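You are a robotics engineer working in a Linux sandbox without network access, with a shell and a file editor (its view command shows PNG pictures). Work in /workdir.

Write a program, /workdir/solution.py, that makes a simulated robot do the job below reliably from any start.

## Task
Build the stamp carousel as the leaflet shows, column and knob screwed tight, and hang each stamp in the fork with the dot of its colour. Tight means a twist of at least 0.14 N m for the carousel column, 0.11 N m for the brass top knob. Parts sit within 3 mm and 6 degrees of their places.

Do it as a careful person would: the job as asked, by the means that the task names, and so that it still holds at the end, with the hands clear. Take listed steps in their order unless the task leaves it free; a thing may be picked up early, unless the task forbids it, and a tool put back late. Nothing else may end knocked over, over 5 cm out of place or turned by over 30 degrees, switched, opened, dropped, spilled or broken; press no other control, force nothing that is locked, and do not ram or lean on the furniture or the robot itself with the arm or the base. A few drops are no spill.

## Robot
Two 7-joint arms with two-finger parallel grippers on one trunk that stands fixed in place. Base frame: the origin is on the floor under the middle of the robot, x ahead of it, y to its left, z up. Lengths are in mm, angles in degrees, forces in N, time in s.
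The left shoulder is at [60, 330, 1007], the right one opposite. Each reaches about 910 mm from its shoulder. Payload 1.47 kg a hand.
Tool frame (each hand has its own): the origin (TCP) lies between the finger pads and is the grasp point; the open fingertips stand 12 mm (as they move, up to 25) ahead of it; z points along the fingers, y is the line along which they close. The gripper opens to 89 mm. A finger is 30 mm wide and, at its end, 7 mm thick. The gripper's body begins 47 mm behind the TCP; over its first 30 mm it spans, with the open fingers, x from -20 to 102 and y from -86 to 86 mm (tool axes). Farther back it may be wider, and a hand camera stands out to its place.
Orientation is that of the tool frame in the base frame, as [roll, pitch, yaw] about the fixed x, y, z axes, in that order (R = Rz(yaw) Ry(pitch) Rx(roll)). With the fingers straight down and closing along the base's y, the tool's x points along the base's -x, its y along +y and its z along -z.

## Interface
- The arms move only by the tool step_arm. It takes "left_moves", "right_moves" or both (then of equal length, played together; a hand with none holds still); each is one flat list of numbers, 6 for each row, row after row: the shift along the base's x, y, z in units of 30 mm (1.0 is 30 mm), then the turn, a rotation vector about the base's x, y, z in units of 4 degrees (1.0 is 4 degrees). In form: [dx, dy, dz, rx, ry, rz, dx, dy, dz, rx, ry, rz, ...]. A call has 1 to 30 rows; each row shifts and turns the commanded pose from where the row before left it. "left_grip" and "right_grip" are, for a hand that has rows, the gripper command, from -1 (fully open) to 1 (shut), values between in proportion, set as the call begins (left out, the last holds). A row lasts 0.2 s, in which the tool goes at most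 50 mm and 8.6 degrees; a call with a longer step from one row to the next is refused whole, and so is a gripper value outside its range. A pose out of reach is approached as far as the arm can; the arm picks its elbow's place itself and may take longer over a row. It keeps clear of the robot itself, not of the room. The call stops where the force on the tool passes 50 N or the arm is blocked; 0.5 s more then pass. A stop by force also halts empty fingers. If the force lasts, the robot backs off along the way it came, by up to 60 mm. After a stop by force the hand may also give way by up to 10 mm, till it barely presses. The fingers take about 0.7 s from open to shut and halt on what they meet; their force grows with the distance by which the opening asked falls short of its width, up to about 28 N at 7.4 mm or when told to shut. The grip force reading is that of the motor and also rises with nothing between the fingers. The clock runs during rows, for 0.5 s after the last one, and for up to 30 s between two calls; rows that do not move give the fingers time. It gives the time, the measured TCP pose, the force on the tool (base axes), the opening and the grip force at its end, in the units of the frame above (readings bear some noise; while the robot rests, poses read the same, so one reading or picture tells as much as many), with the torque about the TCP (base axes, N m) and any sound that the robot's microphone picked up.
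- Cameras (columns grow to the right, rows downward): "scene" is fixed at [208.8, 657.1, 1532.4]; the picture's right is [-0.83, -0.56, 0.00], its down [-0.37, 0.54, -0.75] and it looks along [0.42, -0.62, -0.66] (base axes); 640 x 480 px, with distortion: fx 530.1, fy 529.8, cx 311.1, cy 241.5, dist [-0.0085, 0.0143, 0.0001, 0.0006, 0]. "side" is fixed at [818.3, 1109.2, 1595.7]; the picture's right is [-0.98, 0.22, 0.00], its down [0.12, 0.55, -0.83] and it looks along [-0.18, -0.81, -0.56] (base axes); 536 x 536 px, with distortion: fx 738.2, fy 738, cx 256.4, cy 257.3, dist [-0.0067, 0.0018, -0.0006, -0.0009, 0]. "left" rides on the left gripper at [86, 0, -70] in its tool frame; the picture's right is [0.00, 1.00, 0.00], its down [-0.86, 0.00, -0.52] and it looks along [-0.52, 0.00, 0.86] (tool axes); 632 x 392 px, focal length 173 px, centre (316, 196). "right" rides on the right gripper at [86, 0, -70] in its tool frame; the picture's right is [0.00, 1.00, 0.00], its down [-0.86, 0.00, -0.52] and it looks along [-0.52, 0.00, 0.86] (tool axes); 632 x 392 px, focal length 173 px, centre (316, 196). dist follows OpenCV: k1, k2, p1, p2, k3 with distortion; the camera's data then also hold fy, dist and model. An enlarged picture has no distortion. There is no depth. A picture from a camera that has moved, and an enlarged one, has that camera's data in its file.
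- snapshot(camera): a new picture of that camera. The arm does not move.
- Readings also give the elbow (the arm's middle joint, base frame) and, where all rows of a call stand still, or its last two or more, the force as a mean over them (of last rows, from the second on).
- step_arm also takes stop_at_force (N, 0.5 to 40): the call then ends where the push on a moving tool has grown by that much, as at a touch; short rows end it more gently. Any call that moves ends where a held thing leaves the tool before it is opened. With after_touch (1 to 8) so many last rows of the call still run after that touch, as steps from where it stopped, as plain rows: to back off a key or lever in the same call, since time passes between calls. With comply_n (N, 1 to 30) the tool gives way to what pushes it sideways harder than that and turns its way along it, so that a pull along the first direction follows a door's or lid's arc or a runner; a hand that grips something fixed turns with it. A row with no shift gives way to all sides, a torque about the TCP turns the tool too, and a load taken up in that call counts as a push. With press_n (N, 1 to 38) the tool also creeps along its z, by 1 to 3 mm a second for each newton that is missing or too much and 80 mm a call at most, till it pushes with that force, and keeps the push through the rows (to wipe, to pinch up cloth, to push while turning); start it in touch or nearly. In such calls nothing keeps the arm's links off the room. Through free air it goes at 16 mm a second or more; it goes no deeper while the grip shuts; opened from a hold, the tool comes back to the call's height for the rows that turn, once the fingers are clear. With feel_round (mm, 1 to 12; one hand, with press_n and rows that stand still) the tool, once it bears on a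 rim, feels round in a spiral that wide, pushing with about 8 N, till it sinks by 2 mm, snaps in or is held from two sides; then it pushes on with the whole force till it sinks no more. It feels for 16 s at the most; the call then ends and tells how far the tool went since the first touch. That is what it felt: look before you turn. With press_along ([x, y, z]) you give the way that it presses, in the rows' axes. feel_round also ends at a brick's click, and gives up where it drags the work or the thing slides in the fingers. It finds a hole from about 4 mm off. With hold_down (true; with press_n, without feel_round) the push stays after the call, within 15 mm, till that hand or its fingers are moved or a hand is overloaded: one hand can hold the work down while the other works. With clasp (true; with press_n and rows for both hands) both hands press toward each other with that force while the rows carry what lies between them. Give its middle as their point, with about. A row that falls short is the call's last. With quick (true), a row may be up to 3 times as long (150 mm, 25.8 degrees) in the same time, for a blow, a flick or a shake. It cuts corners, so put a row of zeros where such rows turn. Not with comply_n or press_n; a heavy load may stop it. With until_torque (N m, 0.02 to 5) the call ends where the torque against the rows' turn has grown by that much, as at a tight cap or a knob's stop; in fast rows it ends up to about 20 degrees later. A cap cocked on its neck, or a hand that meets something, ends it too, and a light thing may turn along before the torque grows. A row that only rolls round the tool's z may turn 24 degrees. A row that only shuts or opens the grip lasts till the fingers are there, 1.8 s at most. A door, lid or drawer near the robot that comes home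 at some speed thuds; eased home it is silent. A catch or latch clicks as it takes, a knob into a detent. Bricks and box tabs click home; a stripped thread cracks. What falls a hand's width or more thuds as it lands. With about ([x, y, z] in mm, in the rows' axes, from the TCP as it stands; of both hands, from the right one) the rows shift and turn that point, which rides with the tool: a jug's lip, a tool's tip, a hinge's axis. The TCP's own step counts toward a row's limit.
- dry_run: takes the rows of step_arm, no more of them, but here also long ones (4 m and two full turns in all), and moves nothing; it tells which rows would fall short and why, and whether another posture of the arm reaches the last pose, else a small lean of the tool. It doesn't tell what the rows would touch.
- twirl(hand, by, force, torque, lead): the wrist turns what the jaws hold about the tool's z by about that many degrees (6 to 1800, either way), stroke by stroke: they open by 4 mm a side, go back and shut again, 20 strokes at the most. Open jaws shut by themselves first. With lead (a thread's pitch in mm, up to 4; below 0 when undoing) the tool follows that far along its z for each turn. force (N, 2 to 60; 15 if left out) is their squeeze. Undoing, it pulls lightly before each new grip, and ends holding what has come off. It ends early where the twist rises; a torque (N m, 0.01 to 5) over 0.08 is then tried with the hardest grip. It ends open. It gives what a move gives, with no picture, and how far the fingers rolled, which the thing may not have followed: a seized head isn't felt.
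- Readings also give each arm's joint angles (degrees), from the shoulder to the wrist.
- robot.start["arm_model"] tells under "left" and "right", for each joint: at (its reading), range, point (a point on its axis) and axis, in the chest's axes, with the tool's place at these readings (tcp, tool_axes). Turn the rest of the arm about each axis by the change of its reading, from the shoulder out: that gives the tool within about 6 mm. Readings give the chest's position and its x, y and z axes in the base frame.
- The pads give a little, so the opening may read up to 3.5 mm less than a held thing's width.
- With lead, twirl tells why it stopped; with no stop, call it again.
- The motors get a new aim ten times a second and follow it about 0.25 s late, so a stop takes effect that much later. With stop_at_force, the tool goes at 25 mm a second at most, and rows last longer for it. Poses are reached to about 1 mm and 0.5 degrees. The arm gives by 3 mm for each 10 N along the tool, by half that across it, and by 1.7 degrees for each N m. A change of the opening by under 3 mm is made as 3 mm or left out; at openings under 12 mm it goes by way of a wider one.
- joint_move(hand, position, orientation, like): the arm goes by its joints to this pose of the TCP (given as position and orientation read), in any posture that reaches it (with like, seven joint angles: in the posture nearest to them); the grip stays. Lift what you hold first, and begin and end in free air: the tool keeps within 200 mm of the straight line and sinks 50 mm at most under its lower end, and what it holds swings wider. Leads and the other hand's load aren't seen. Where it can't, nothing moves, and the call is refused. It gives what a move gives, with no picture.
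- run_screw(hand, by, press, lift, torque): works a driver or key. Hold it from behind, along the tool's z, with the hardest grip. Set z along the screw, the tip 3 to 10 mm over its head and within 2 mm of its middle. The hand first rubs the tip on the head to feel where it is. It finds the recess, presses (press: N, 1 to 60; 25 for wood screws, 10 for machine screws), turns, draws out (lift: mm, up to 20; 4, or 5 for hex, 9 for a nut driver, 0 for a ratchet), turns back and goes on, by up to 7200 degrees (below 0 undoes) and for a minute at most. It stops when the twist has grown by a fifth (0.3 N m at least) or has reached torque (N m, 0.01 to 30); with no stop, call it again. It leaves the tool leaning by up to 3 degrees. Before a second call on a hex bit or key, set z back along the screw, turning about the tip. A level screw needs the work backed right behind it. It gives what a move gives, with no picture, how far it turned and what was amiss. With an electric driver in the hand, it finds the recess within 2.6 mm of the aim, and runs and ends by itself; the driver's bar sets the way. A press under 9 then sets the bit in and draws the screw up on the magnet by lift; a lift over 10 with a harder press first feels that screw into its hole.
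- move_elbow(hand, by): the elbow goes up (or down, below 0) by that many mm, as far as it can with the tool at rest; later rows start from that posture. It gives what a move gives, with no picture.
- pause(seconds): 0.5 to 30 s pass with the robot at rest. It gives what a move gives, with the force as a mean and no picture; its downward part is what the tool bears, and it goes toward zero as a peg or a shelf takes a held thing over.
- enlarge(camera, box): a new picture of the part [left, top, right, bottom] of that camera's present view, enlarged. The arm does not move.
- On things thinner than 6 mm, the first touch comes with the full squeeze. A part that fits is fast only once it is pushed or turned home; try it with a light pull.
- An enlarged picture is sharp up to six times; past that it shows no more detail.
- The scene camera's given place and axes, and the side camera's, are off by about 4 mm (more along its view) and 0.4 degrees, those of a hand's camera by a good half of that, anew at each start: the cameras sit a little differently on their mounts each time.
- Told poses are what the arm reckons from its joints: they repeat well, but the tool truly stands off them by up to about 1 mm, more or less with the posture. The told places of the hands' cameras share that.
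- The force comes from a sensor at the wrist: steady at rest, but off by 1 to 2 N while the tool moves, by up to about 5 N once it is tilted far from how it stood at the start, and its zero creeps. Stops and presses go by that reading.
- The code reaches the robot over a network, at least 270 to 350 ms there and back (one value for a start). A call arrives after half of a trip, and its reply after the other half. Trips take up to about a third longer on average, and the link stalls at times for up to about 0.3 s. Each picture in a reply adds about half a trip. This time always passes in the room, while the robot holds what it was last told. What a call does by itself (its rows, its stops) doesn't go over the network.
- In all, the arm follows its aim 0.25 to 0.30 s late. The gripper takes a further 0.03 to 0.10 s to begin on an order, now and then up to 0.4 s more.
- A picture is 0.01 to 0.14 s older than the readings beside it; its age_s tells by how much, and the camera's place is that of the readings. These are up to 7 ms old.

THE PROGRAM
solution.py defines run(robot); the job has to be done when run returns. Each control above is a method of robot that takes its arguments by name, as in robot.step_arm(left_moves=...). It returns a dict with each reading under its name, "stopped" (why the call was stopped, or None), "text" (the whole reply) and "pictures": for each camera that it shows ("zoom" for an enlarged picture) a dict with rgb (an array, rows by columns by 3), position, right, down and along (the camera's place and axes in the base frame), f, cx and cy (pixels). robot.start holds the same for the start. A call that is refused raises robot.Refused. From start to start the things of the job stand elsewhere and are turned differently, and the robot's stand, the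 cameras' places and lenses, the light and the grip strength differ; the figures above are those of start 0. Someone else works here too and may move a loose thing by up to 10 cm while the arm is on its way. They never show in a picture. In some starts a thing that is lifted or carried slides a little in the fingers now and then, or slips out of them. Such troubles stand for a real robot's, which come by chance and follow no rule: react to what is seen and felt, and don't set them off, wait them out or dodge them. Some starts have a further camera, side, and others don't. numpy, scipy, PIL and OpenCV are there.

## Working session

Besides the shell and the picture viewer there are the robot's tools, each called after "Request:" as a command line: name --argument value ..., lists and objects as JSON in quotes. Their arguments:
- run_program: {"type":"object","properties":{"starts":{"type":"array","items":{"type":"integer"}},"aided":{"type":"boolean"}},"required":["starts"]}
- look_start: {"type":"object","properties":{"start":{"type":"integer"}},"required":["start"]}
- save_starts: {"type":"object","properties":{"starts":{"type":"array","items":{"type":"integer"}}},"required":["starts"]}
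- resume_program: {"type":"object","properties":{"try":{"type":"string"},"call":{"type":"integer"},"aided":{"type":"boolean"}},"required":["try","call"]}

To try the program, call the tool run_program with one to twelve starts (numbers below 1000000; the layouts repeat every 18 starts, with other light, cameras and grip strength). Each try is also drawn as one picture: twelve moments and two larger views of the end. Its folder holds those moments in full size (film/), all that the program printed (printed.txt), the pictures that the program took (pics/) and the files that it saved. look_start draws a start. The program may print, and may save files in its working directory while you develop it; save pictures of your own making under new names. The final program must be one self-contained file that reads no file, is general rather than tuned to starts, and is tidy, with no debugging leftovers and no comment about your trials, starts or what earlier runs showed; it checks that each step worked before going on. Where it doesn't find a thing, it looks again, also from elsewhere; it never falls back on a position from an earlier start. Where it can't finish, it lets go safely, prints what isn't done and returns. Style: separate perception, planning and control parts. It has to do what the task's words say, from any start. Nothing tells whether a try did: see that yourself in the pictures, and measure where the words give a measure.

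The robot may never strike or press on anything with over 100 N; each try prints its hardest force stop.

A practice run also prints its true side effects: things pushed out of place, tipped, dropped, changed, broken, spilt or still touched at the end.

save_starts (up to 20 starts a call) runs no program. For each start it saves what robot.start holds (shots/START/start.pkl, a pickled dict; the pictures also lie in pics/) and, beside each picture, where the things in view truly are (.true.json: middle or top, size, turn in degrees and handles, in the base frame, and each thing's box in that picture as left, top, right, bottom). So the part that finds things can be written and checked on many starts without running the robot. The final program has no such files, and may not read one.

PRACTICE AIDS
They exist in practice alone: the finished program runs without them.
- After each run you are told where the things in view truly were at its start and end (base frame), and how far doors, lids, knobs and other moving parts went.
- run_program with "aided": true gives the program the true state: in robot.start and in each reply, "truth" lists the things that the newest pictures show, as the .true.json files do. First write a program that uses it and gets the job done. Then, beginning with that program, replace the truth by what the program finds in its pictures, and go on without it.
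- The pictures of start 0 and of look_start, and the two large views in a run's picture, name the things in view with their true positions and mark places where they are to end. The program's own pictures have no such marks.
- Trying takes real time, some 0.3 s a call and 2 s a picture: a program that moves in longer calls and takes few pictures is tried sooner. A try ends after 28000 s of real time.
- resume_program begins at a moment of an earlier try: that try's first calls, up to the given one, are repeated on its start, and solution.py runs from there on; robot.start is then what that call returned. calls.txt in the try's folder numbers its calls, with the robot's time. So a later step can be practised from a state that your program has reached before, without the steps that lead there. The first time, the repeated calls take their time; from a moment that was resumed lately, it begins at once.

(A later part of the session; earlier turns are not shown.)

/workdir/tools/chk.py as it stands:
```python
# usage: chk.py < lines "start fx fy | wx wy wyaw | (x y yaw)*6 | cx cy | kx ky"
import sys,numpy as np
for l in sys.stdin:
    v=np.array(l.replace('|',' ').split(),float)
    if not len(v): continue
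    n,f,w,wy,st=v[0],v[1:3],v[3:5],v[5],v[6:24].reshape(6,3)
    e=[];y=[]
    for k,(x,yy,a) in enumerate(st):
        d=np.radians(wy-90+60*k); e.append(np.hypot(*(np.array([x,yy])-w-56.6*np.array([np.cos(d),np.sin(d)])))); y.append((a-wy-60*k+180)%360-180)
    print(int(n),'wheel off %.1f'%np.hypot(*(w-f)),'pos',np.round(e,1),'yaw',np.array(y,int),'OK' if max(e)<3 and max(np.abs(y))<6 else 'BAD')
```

View /workdir/runs/030_start137/film.png

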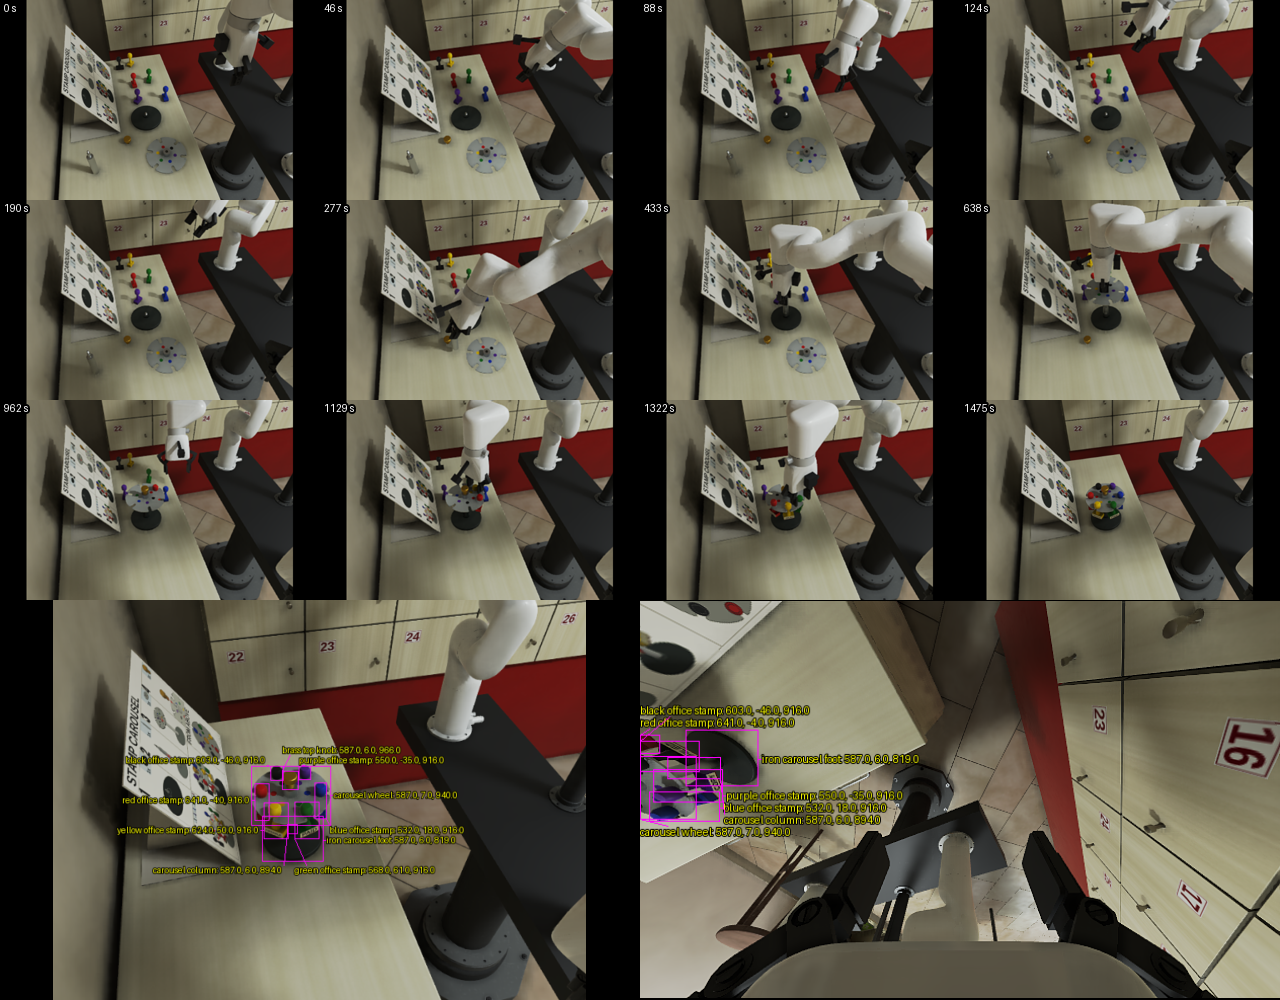

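Request:
run_program --starts '[138,139,140,141,142,143]' --aided false

```text
start 138: the program ran to its end; ended at 1355 s after 493 calls; force stops 0; side effects: none; picture: runs/031_start138/film.png
truly, at the start (base frame, mm): iron carousel foot middle [537.0, -24.0, 819.0], turned 79.0 degrees; carousel wheel middle [510.0, 283.0, 811.0], turned -143.0 degrees; red office stamp middle [672.0, -211.0, 837.0], turned 78.0 degrees; yellow office stamp middle [538.0, 122.0, 837.0], turned -37.0 degrees; green office stamp middle [503.0, -244.0, 837.0], turned -156.0 degrees; blue office stamp middle [648.0, -75.0, 837.0], turned 93.0 degrees; purple office stamp middle [611.0, -147.0, 837.0], turned 147.0 degrees; black office stamp middle [498.0, -162.0, 837.0], turned -68.0 degrees; carousel column middle [701.0, 349.0, 869.0], turned -31.0 degrees; brass top knob middle [663.0, 242.0, 813.0], turned -155.0 degrees; stamp carousel leaflet middle [824.0, 70.0, 933.0], turned -90.0 degrees; top tissue drawer middle [598.0, -25.0, 666.0], slid to 0.0 (shut 0.0, open 336.0)
truly, at the end (base frame, mm): iron carousel foot middle [536.0, -24.0, 819.0], turned 79.0 degrees; carousel wheel middle [536.0, -23.0, 940.0], turned 145.0 degrees; red office stamp middle [568.0, 23.0, 916.0], turned 145.0 degrees; yellow office stamp middle [513.0, 29.0, 916.0], turned -156.0 degrees; green office stamp middle [480.0, -17.0, 916.0], turned -98.0 degrees; blue office stamp middle [504.0, -69.0, 916.0], turned -36.0 degrees; purple office stamp middle [560.0, -74.0, 916.0], turned 25.0 degrees; black office stamp middle [591.0, -28.0, 916.0], turned 85.0 degrees; carousel column middle [536.0, -24.0, 894.0], turned -59.0 degrees; brass top knob middle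 [536.0, -24.0, 965.0], turned -131.0 degrees
truly, parts that move: top tissue drawer slides from 0 (shut) to 336 (open) mm: 0 at the start, 0 to 0 on the way, 0 at the end; third tissue drawer slides from 0 (shut) to 336 (open) mm: 0 at the start, 0 to 0 on the way, 0 at the end; top card drawer slides from 0 (shut) to 336 (open) mm: 0 at the start, 0 to 0 on the way, 0 at the end; third card drawer slides from 0 (shut) to 336 (open) mm: 0 at the start, 0 to 0 on the way, 0 at the end
Trouble: the blue stamp slipped out of the fingers
Trouble: the yellow stamp does not hang right
The carousel is built.

start 139: the program ran to its end; ended at 1400 s after 522 calls; force stops 0; side effects: none; picture: runs/031_start139/film.png
truly, at the start (base frame, mm): iron carousel foot middle [622.0, 132.0, 819.0], turned 83.0 degrees; carousel wheel middle [557.0, 358.0, 811.0], turned -157.0 degrees; red office stamp middle [642.0, -281.0, 837.0], turned -118.0 degrees; yellow office stamp middle [676.0, -28.0, 837.0], turned 90.0 degrees; green office stamp middle [655.0, -165.0, 837.0], turned -105.0 degrees; blue office stamp middle [520.0, -109.0, 837.0], turned 48.0 degrees; purple office stamp middle [596.0, -69.0, 837.0], turned -172.0 degrees; black office stamp middle [862.0, -207.0, 837.0], turned 95.0 degrees; carousel column middle [695.0, 301.0, 869.0], turned 9.0 degrees; brass top knob middle [748.0, 393.0, 813.0], turned 144.0 degrees
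truly, at the end (base frame, mm): iron carousel foot middle [621.0, 132.0, 819.0], turned 83.0 degrees; carousel wheel middle [622.0, 132.0, 940.0], turned 47.0 degrees; red office stamp middle [663.0, 93.0, 916.0], turned 45.0 degrees; yellow office stamp middle [677.0, 148.0, 916.0], turned 105.0 degrees; green office stamp middle [635.0, 186.0, 916.0], turned 167.0 degrees; blue office stamp middle [582.0, 171.0, 916.0], turned -134.0 degrees; purple office stamp middle [569.0, 115.0, 916.0], turned -72.0 degrees; black office stamp middle [608.0, 78.0, 916.0], turned -15.0 degrees; carousel column middle [621.0, 132.0, 894.0], turned -2.0 degrees; brass top knob middle [621.0, 132.0, 966.0], turned 132.0 degrees
truly, parts that move: top tissue drawer slides from 0 (shut) to 336 (open) mm: 0 at the start, 0 to 0 on the way, 0 at the end; top card drawer slides from 0 (shut) to 336 (open) mm: 0 at the start, 0 to 0 on the way, 0 at the end; third card drawer slides from 0 (shut) to 336 (open) mm: 0 at the start, 0 to 0 on the way, 0 at the end; third tissue drawer slides from 0 (shut) to 336 (open) mm: 0 at the start, 0 to 0 on the way, 0 at the end
Trouble: the blue stamp slipped out of the fingers
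Trouble: the blue stamp does not hang right
Trouble: the red stamp does not hang right
The carousel is built.

start 140: the program ran to its end; ended at 1483 s after 541 calls; force stops 0; side effects: none; picture: runs/031_start140/film.png
truly, at the start (base frame, mm): iron carousel foot middle [623.0, -37.0, 819.0], turned 50.0 degrees; carousel wheel middle [576.0, 217.0, 811.0], turned -20.0 degrees; red office stamp middle [579.0, -173.0, 837.0], turned -168.0 degrees; yellow office stamp middle [580.0, -275.0, 837.0], turned -42.0 degrees; green office stamp middle [656.0, -320.0, 837.0], turned 68.0 degrees; blue office stamp middle [519.0, -164.0, 837.0], turned -39.0 degrees; purple office stamp middle [704.0, -167.0, 837.0], turned 64.0 degrees; black office stamp middle [684.0, -245.0, 837.0], turned 80.0 degrees; carousel column middle [736.0, 179.0, 869.0], turned -29.0 degrees; brass top knob middle [812.0, 247.0, 813.0], turned -9.0 degrees
truly, at the end (base frame, mm): iron carousel foot middle [623.0, -37.0, 819.0], turned 50.0 degrees; carousel wheel middle [622.0, -37.0, 940.0], turned 12.0 degrees; red office stamp middle [633.0, -91.0, 916.0], turned 12.0 degrees; yellow office stamp middle [675.0, -54.0, 916.0], turned 76.0 degrees; green office stamp middle [664.0, 0.0, 916.0], turned 132.0 degrees; blue office stamp middle [610.0, 18.0, 916.0], turned -168.0 degrees; purple office stamp middle [569.0, -20.0, 916.0], turned -108.0 degrees; black office stamp middle [579.0, -76.0, 916.0], turned -47.0 degrees; carousel column middle [623.0, -37.0, 894.0], turned -58.0 degrees; brass top knob middle [623.0, -37.0, 965.0], turned 4.0 degrees
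truly, parts that move: top tissue drawer slides from 0 (shut) to 336 (open) mm: 0 at the start, 0 to 0 on the way, 0 at the end; top card drawer slides from 0 (shut) to 336 (open) mm: 0 at the start, 0 to 0 on the way, 0 at the end; third card drawer slides from 0 (shut) to 336 (open) mm: 0 at the start, 0 to 0 on the way, 0 at the end; third tissue drawer slides from 0 (shut) to 336 (open) mm: 0 at the start, 0 to 0 on the way, 0 at the end
Trouble: the red stamp slipped out of the fingers
Trouble: the hand met something on the way to the red stamp
The carousel is built.

start 141: the program ran to its end; ended at 1326 s after 501 calls; force stops 0; side effects: none; picture: runs/031_start141/film.png
truly, at the start (base frame, mm): iron carousel foot middle [636.0, 35.0, 819.0], turned -118.0 degrees; carousel wheel middle [600.0, 239.0, 811.0], turned -102.0 degrees; red office stamp middle [697.0, -302.0, 837.0], turned 118.0 degrees; yellow office stamp middle [612.0, -160.0, 837.0], turned 122.0 degrees; green office stamp middle [797.0, -360.0, 837.0], turned 129.0 degrees; blue office stamp middle [688.0, -137.0, 837.0], turned 114.0 degrees; purple office stamp middle [623.0, -296.0, 837.0], turned -150.0 degrees; black office stamp middle [511.0, -245.0, 837.0], turned 74.0 degrees; carousel column middle [731.0, 237.0, 869.0], turned -12.0 degrees; brass top knob middle [735.0, 178.0, 813.0], turned 115.0 degrees
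truly, at the end (base frame, mm): iron carousel foot middle [636.0, 35.0, 819.0], turned -118.0 degrees; carousel wheel middle [636.0, 35.0, 940.0], turned -159.0 degrees; red office stamp middle [616.0, 89.0, 916.0], turned -160.0 degrees; yellow office stamp middle [581.0, 44.0, 916.0], turned -100.0 degrees; green office stamp middle [600.0, -8.0, 916.0], turned -39.0 degrees; blue office stamp middle [656.0, -17.0, 916.0], turned 20.0 degrees; purple office stamp middle [691.0, 26.0, 916.0], turned 79.0 degrees; black office stamp middle [672.0, 81.0, 916.0], turned 142.0 degrees; carousel column middle [636.0, 35.0, 894.0], turned -21.0 degrees; brass top knob middle [636.0, 35.0, 966.0], turned 55.0 degrees
truly, parts that move: top card drawer slides from 0 (shut) to 336 (open) mm: 0 at the start, 0 to 0 on the way, 0 at the end; top tissue drawer slides from 0 (shut) to 336 (open) mm: 0 at the start, 0 to 0 on the way, 0 at the end; third tissue drawer slides from 0 (shut) to 336 (open) mm: 0 at the start, 0 to 0 on the way, 0 at the end; third card drawer slides from 0 (shut) to 336 (open) mm: 0 at the start, 0 to 0 on the way, 0 at the end
Trouble: the wheel slipped out of the fingers
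The carousel is built.

start 142: the program ran to its end; ended at 1255 s after 469 calls; force stops 0; side effects: none; picture: runs/031_start142/film.png
truly, at the start (base frame, mm): iron carousel foot middle [632.0, -96.0, 819.0], turned -90.0 degrees; carousel wheel middle [554.0, 178.0, 811.0], turned 53.0 degrees; red office stamp middle [470.0, -305.0, 837.0], turned -179.0 degrees; yellow office stamp middle [517.0, -123.0, 837.0], turned -60.0 degrees; green office stamp middle [599.0, 29.0, 837.0], turned -132.0 degrees; blue office stamp middle [693.0, -325.0, 837.0], turned 100.0 degrees; purple office stamp middle [566.0, -251.0, 837.0], turned 100.0 degrees; black office stamp middle [575.0, -365.0, 837.0], turned -17.0 degrees; carousel column middle [730.0, 196.0, 869.0], turned -11.0 degrees; brass top knob middle [489.0, -64.0, 813.0], turned -94.0 degrees
truly, at the end (base frame, mm): iron carousel foot middle [632.0, -96.0, 819.0], turned -90.0 degrees; carousel wheel middle [632.0, -96.0, 940.0], turned 91.0 degrees; red office stamp middle [689.0, -94.0, 916.0], turned 94.0 degrees; yellow office stamp middle [659.0, -46.0, 916.0], turned 150.0 degrees; green office stamp middle [605.0, -48.0, 916.0], turned -149.0 degrees; blue office stamp middle [577.0, -96.0, 916.0], turned -89.0 degrees; purple office stamp middle [604.0, -144.0, 916.0], turned -30.0 degrees; black office stamp middle [660.0, -144.0, 916.0], turned 31.0 degrees; carousel column middle [632.0, -96.0, 894.0], turned -86.0 degrees; brass top knob middle [632.0, -96.0, 965.0], turned 145.0 degrees
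truly, parts that move: top tissue drawer slides from 0 (shut) to 336 (open) mm: 0 at the start, 0 to 0 on the way, 0 at the end; top card drawer slides from 0 (shut) to 336 (open) mm: 0 at the start, 0 to 0 on the way, 0 at the end; third tissue drawer slides from 0 (shut) to 336 (open) mm: 0 at the start, 0 to 0 on the way, 0 at the end
The carousel is built.

start 143: the program ran to its end; ended at 1692 s after 636 calls; force stops 0; side effects: none; picture: runs/031_start143/film.png
truly, at the start (base frame, mm): iron carousel foot middle [660.0, 102.0, 819.0], turned -95.0 degrees; carousel wheel middle [595.0, 364.0, 811.0], turned -50.0 degrees; red office stamp middle [523.0, -99.0, 837.0], turned -32.0 degrees; yellow office stamp middle [635.0, -80.0, 837.0], turned -180.0 degrees; green office stamp middle [633.0, -167.0, 837.0], turned 99.0 degrees; blue office stamp middle [543.0, 39.0, 837.0], turned 62.0 degrees; purple office stamp middle [670.0, -254.0, 837.0], turned 163.0 degrees; black office stamp middle [560.0, -49.0, 837.0], turned -5.0 degrees; carousel column middle [742.0, 352.0, 869.0], turned -19.0 degrees; brass top knob middle [690.0, -28.0, 813.0], turned -148.0 degrees
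truly, at the end (base frame, mm): iron carousel foot middle [660.0, 102.0, 819.0], turned -95.0 degrees; carousel wheel middle [660.0, 103.0, 940.0], turned -73.0 degrees; red office stamp middle [607.0, 86.0, 916.0], turned -74.0 degrees; yellow office stamp middle [648.0, 48.0, 916.0], turned -12.0 degrees; green office stamp middle [702.0, 65.0, 916.0], turned 48.0 degrees; blue office stamp middle [715.0, 120.0, 916.0], turned 110.0 degrees; purple office stamp middle [672.0, 158.0, 916.0], turned 170.0 degrees; black office stamp middle [619.0, 141.0, 916.0], turned -132.0 degrees; carousel column middle [660.0, 102.0, 894.0], turned -29.0 degrees; brass top knob middle [660.0, 102.0, 966.0], turned -159.0 degrees
truly, parts that move: top tissue drawer slides from 0 (shut) to 336 (open) mm: 0 at the start, 0 to 0 on the way, 0 at the end; top card drawer slides from 0 (shut) to 336 (open) mm: 0 at the start, 0 to 0 on the way, 0 at the end; third tissue drawer slides from 0 (shut) to 336 (open) mm: 0 at the start, 0 to 0 on the way, 0 at the end; third card drawer slides from 0 (shut) to 336 (open) mm: 0 at the start, 0 to 0 on the way, 0 at the end
Trouble: the purple stamp slipped out of the fingers
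Trouble: the black stamp slipped out of the fingers
Trouble: the red stamp slipped out of the fingers
The carousel is built.
```

```bash
cd /workdir && python3 tools/chk.py <<'E'
138 536 -24 536 -23 145 568 23 145 513 29 -156 480 -17 -98 504 -69 -36 560 -74 25 591 -28 85
139 621 132 622 132 47 663 93 45 677 148 105 635 186 167 582 171 -134 569 115 -72 608 78 -15
140 623 -37 622 -37 12 633 -91 12 675 -54 76 664 0 132 610 18 -168 569 -20 -108 579 -76 -47
141 636 35 636 35 -159 616 89 -160 581 44 -100 600 -8 -39 656 -17 20 691 26 79 672 81 142
142 632 -96 632 -96 91 689 -94 94 659 -46 150 605 -48 -149 577 -96 -89 604 -144 -30 660 -144 31
143 660 102 660 103 -73 607 86 -74 648 48 -12 702 65 48 715 120 110 672 158 170 619 141 -132
E
cat runs/03[01]_start*/printed.txt | sed -E 's/(red|yellow|green|blue|purple|black) stamp/stamp/' | sort | uniq -c; grep -l "slipped out" runs/03[01]_start*/printed.txt | wc -l; md5sum solution.py runs/031_start143/solution.py runs/030_start126/solution.py
```

```text
138 wheel off 1.0 pos [0.6 1.2 1.1 0.6 0.3 1.4] yaw [ 0 -1 -3 -1  0  0] OK
139 wheel off 1.0 pos [0.6 1.  1.2 1.5 1.2 1.7] yaw [-2 -2  0 -1  1 -2] OK
140 wheel off 1.0 pos [1.6 1.  0.9 0.4 1.  1.5] yaw [0 4 0 0 0 1] OK
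141 wheel off 0.0 pos [1.2 0.9 1.1 0.9 0.9 2. ] yaw [-1 -1  0 -1 -2  1] OK
142 wheel off 0.0 pos [1.1 0.7 2.2 1.9 1.6 1.3] yaw [ 3 -1  0  0 -1  0] OK
143 wheel off 1.0 pos [1.2 0.7 0.9 1.  0.7 0.7] yaw [-1  1  1  3  3  1] OK
     18 The carousel is built.
      1 Trouble: the column slid far in the fingers
      1 Trouble: the grip on the wheel failed
      1 Trouble: the hand met something on the way to the stamp
      6 Trouble: the stamp does not hang right
     10 Trouble: the stamp slipped out of the fingers
      2 Trouble: the wheel slipped out of the fingers
8
0d245399dd0df1f1570347f4f32d13e3  solution.py
0d245399dd0df1f1570347f4f32d13e3  runs/031_start143/solution.py
0d245399dd0df1f1570347f4f32d13e3  runs/030_start126/solution.py
```

View /workdir/runs/031_start143/film.png

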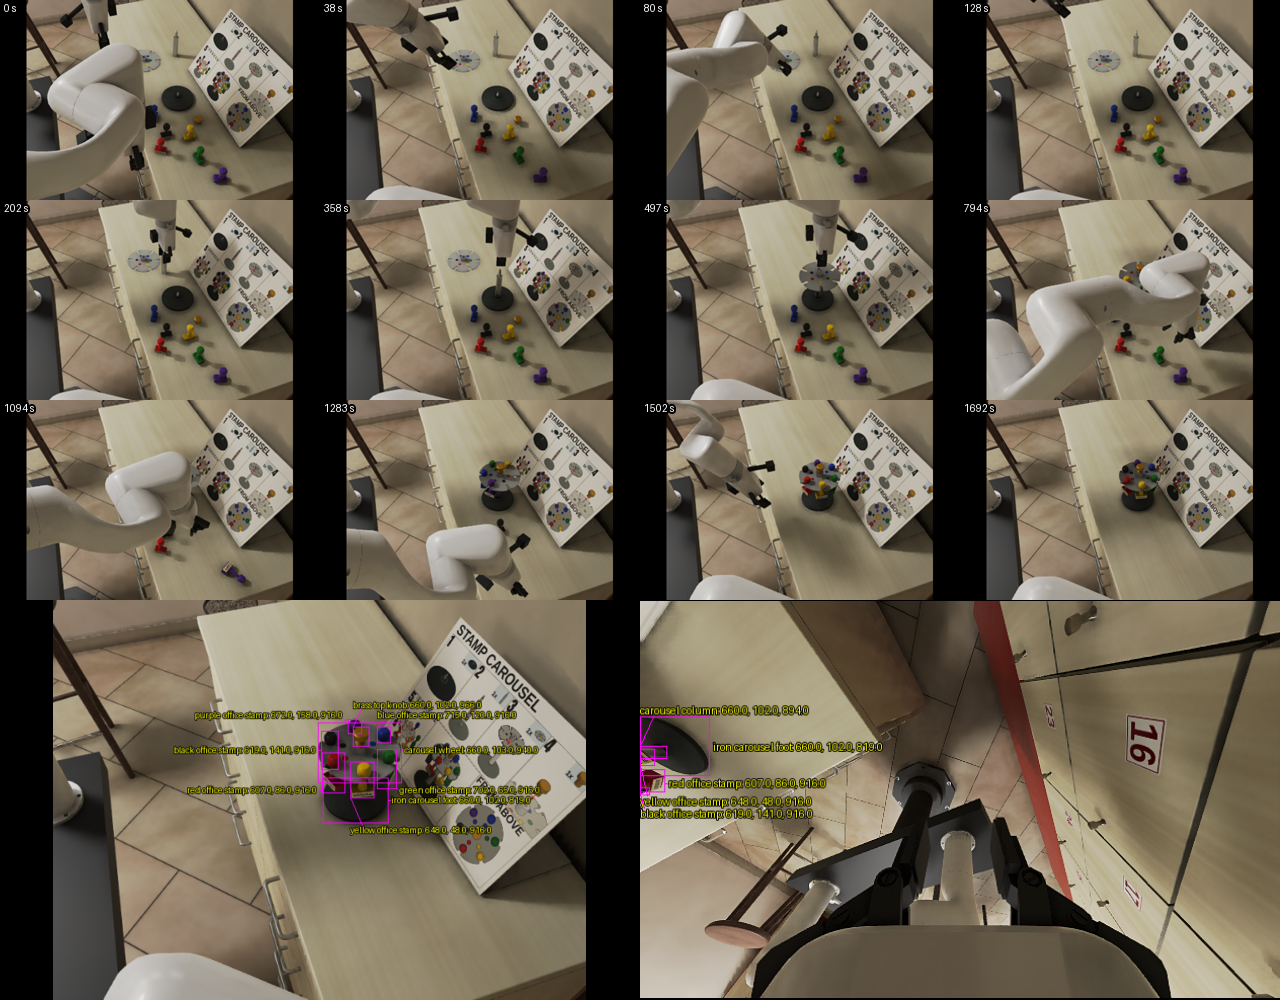

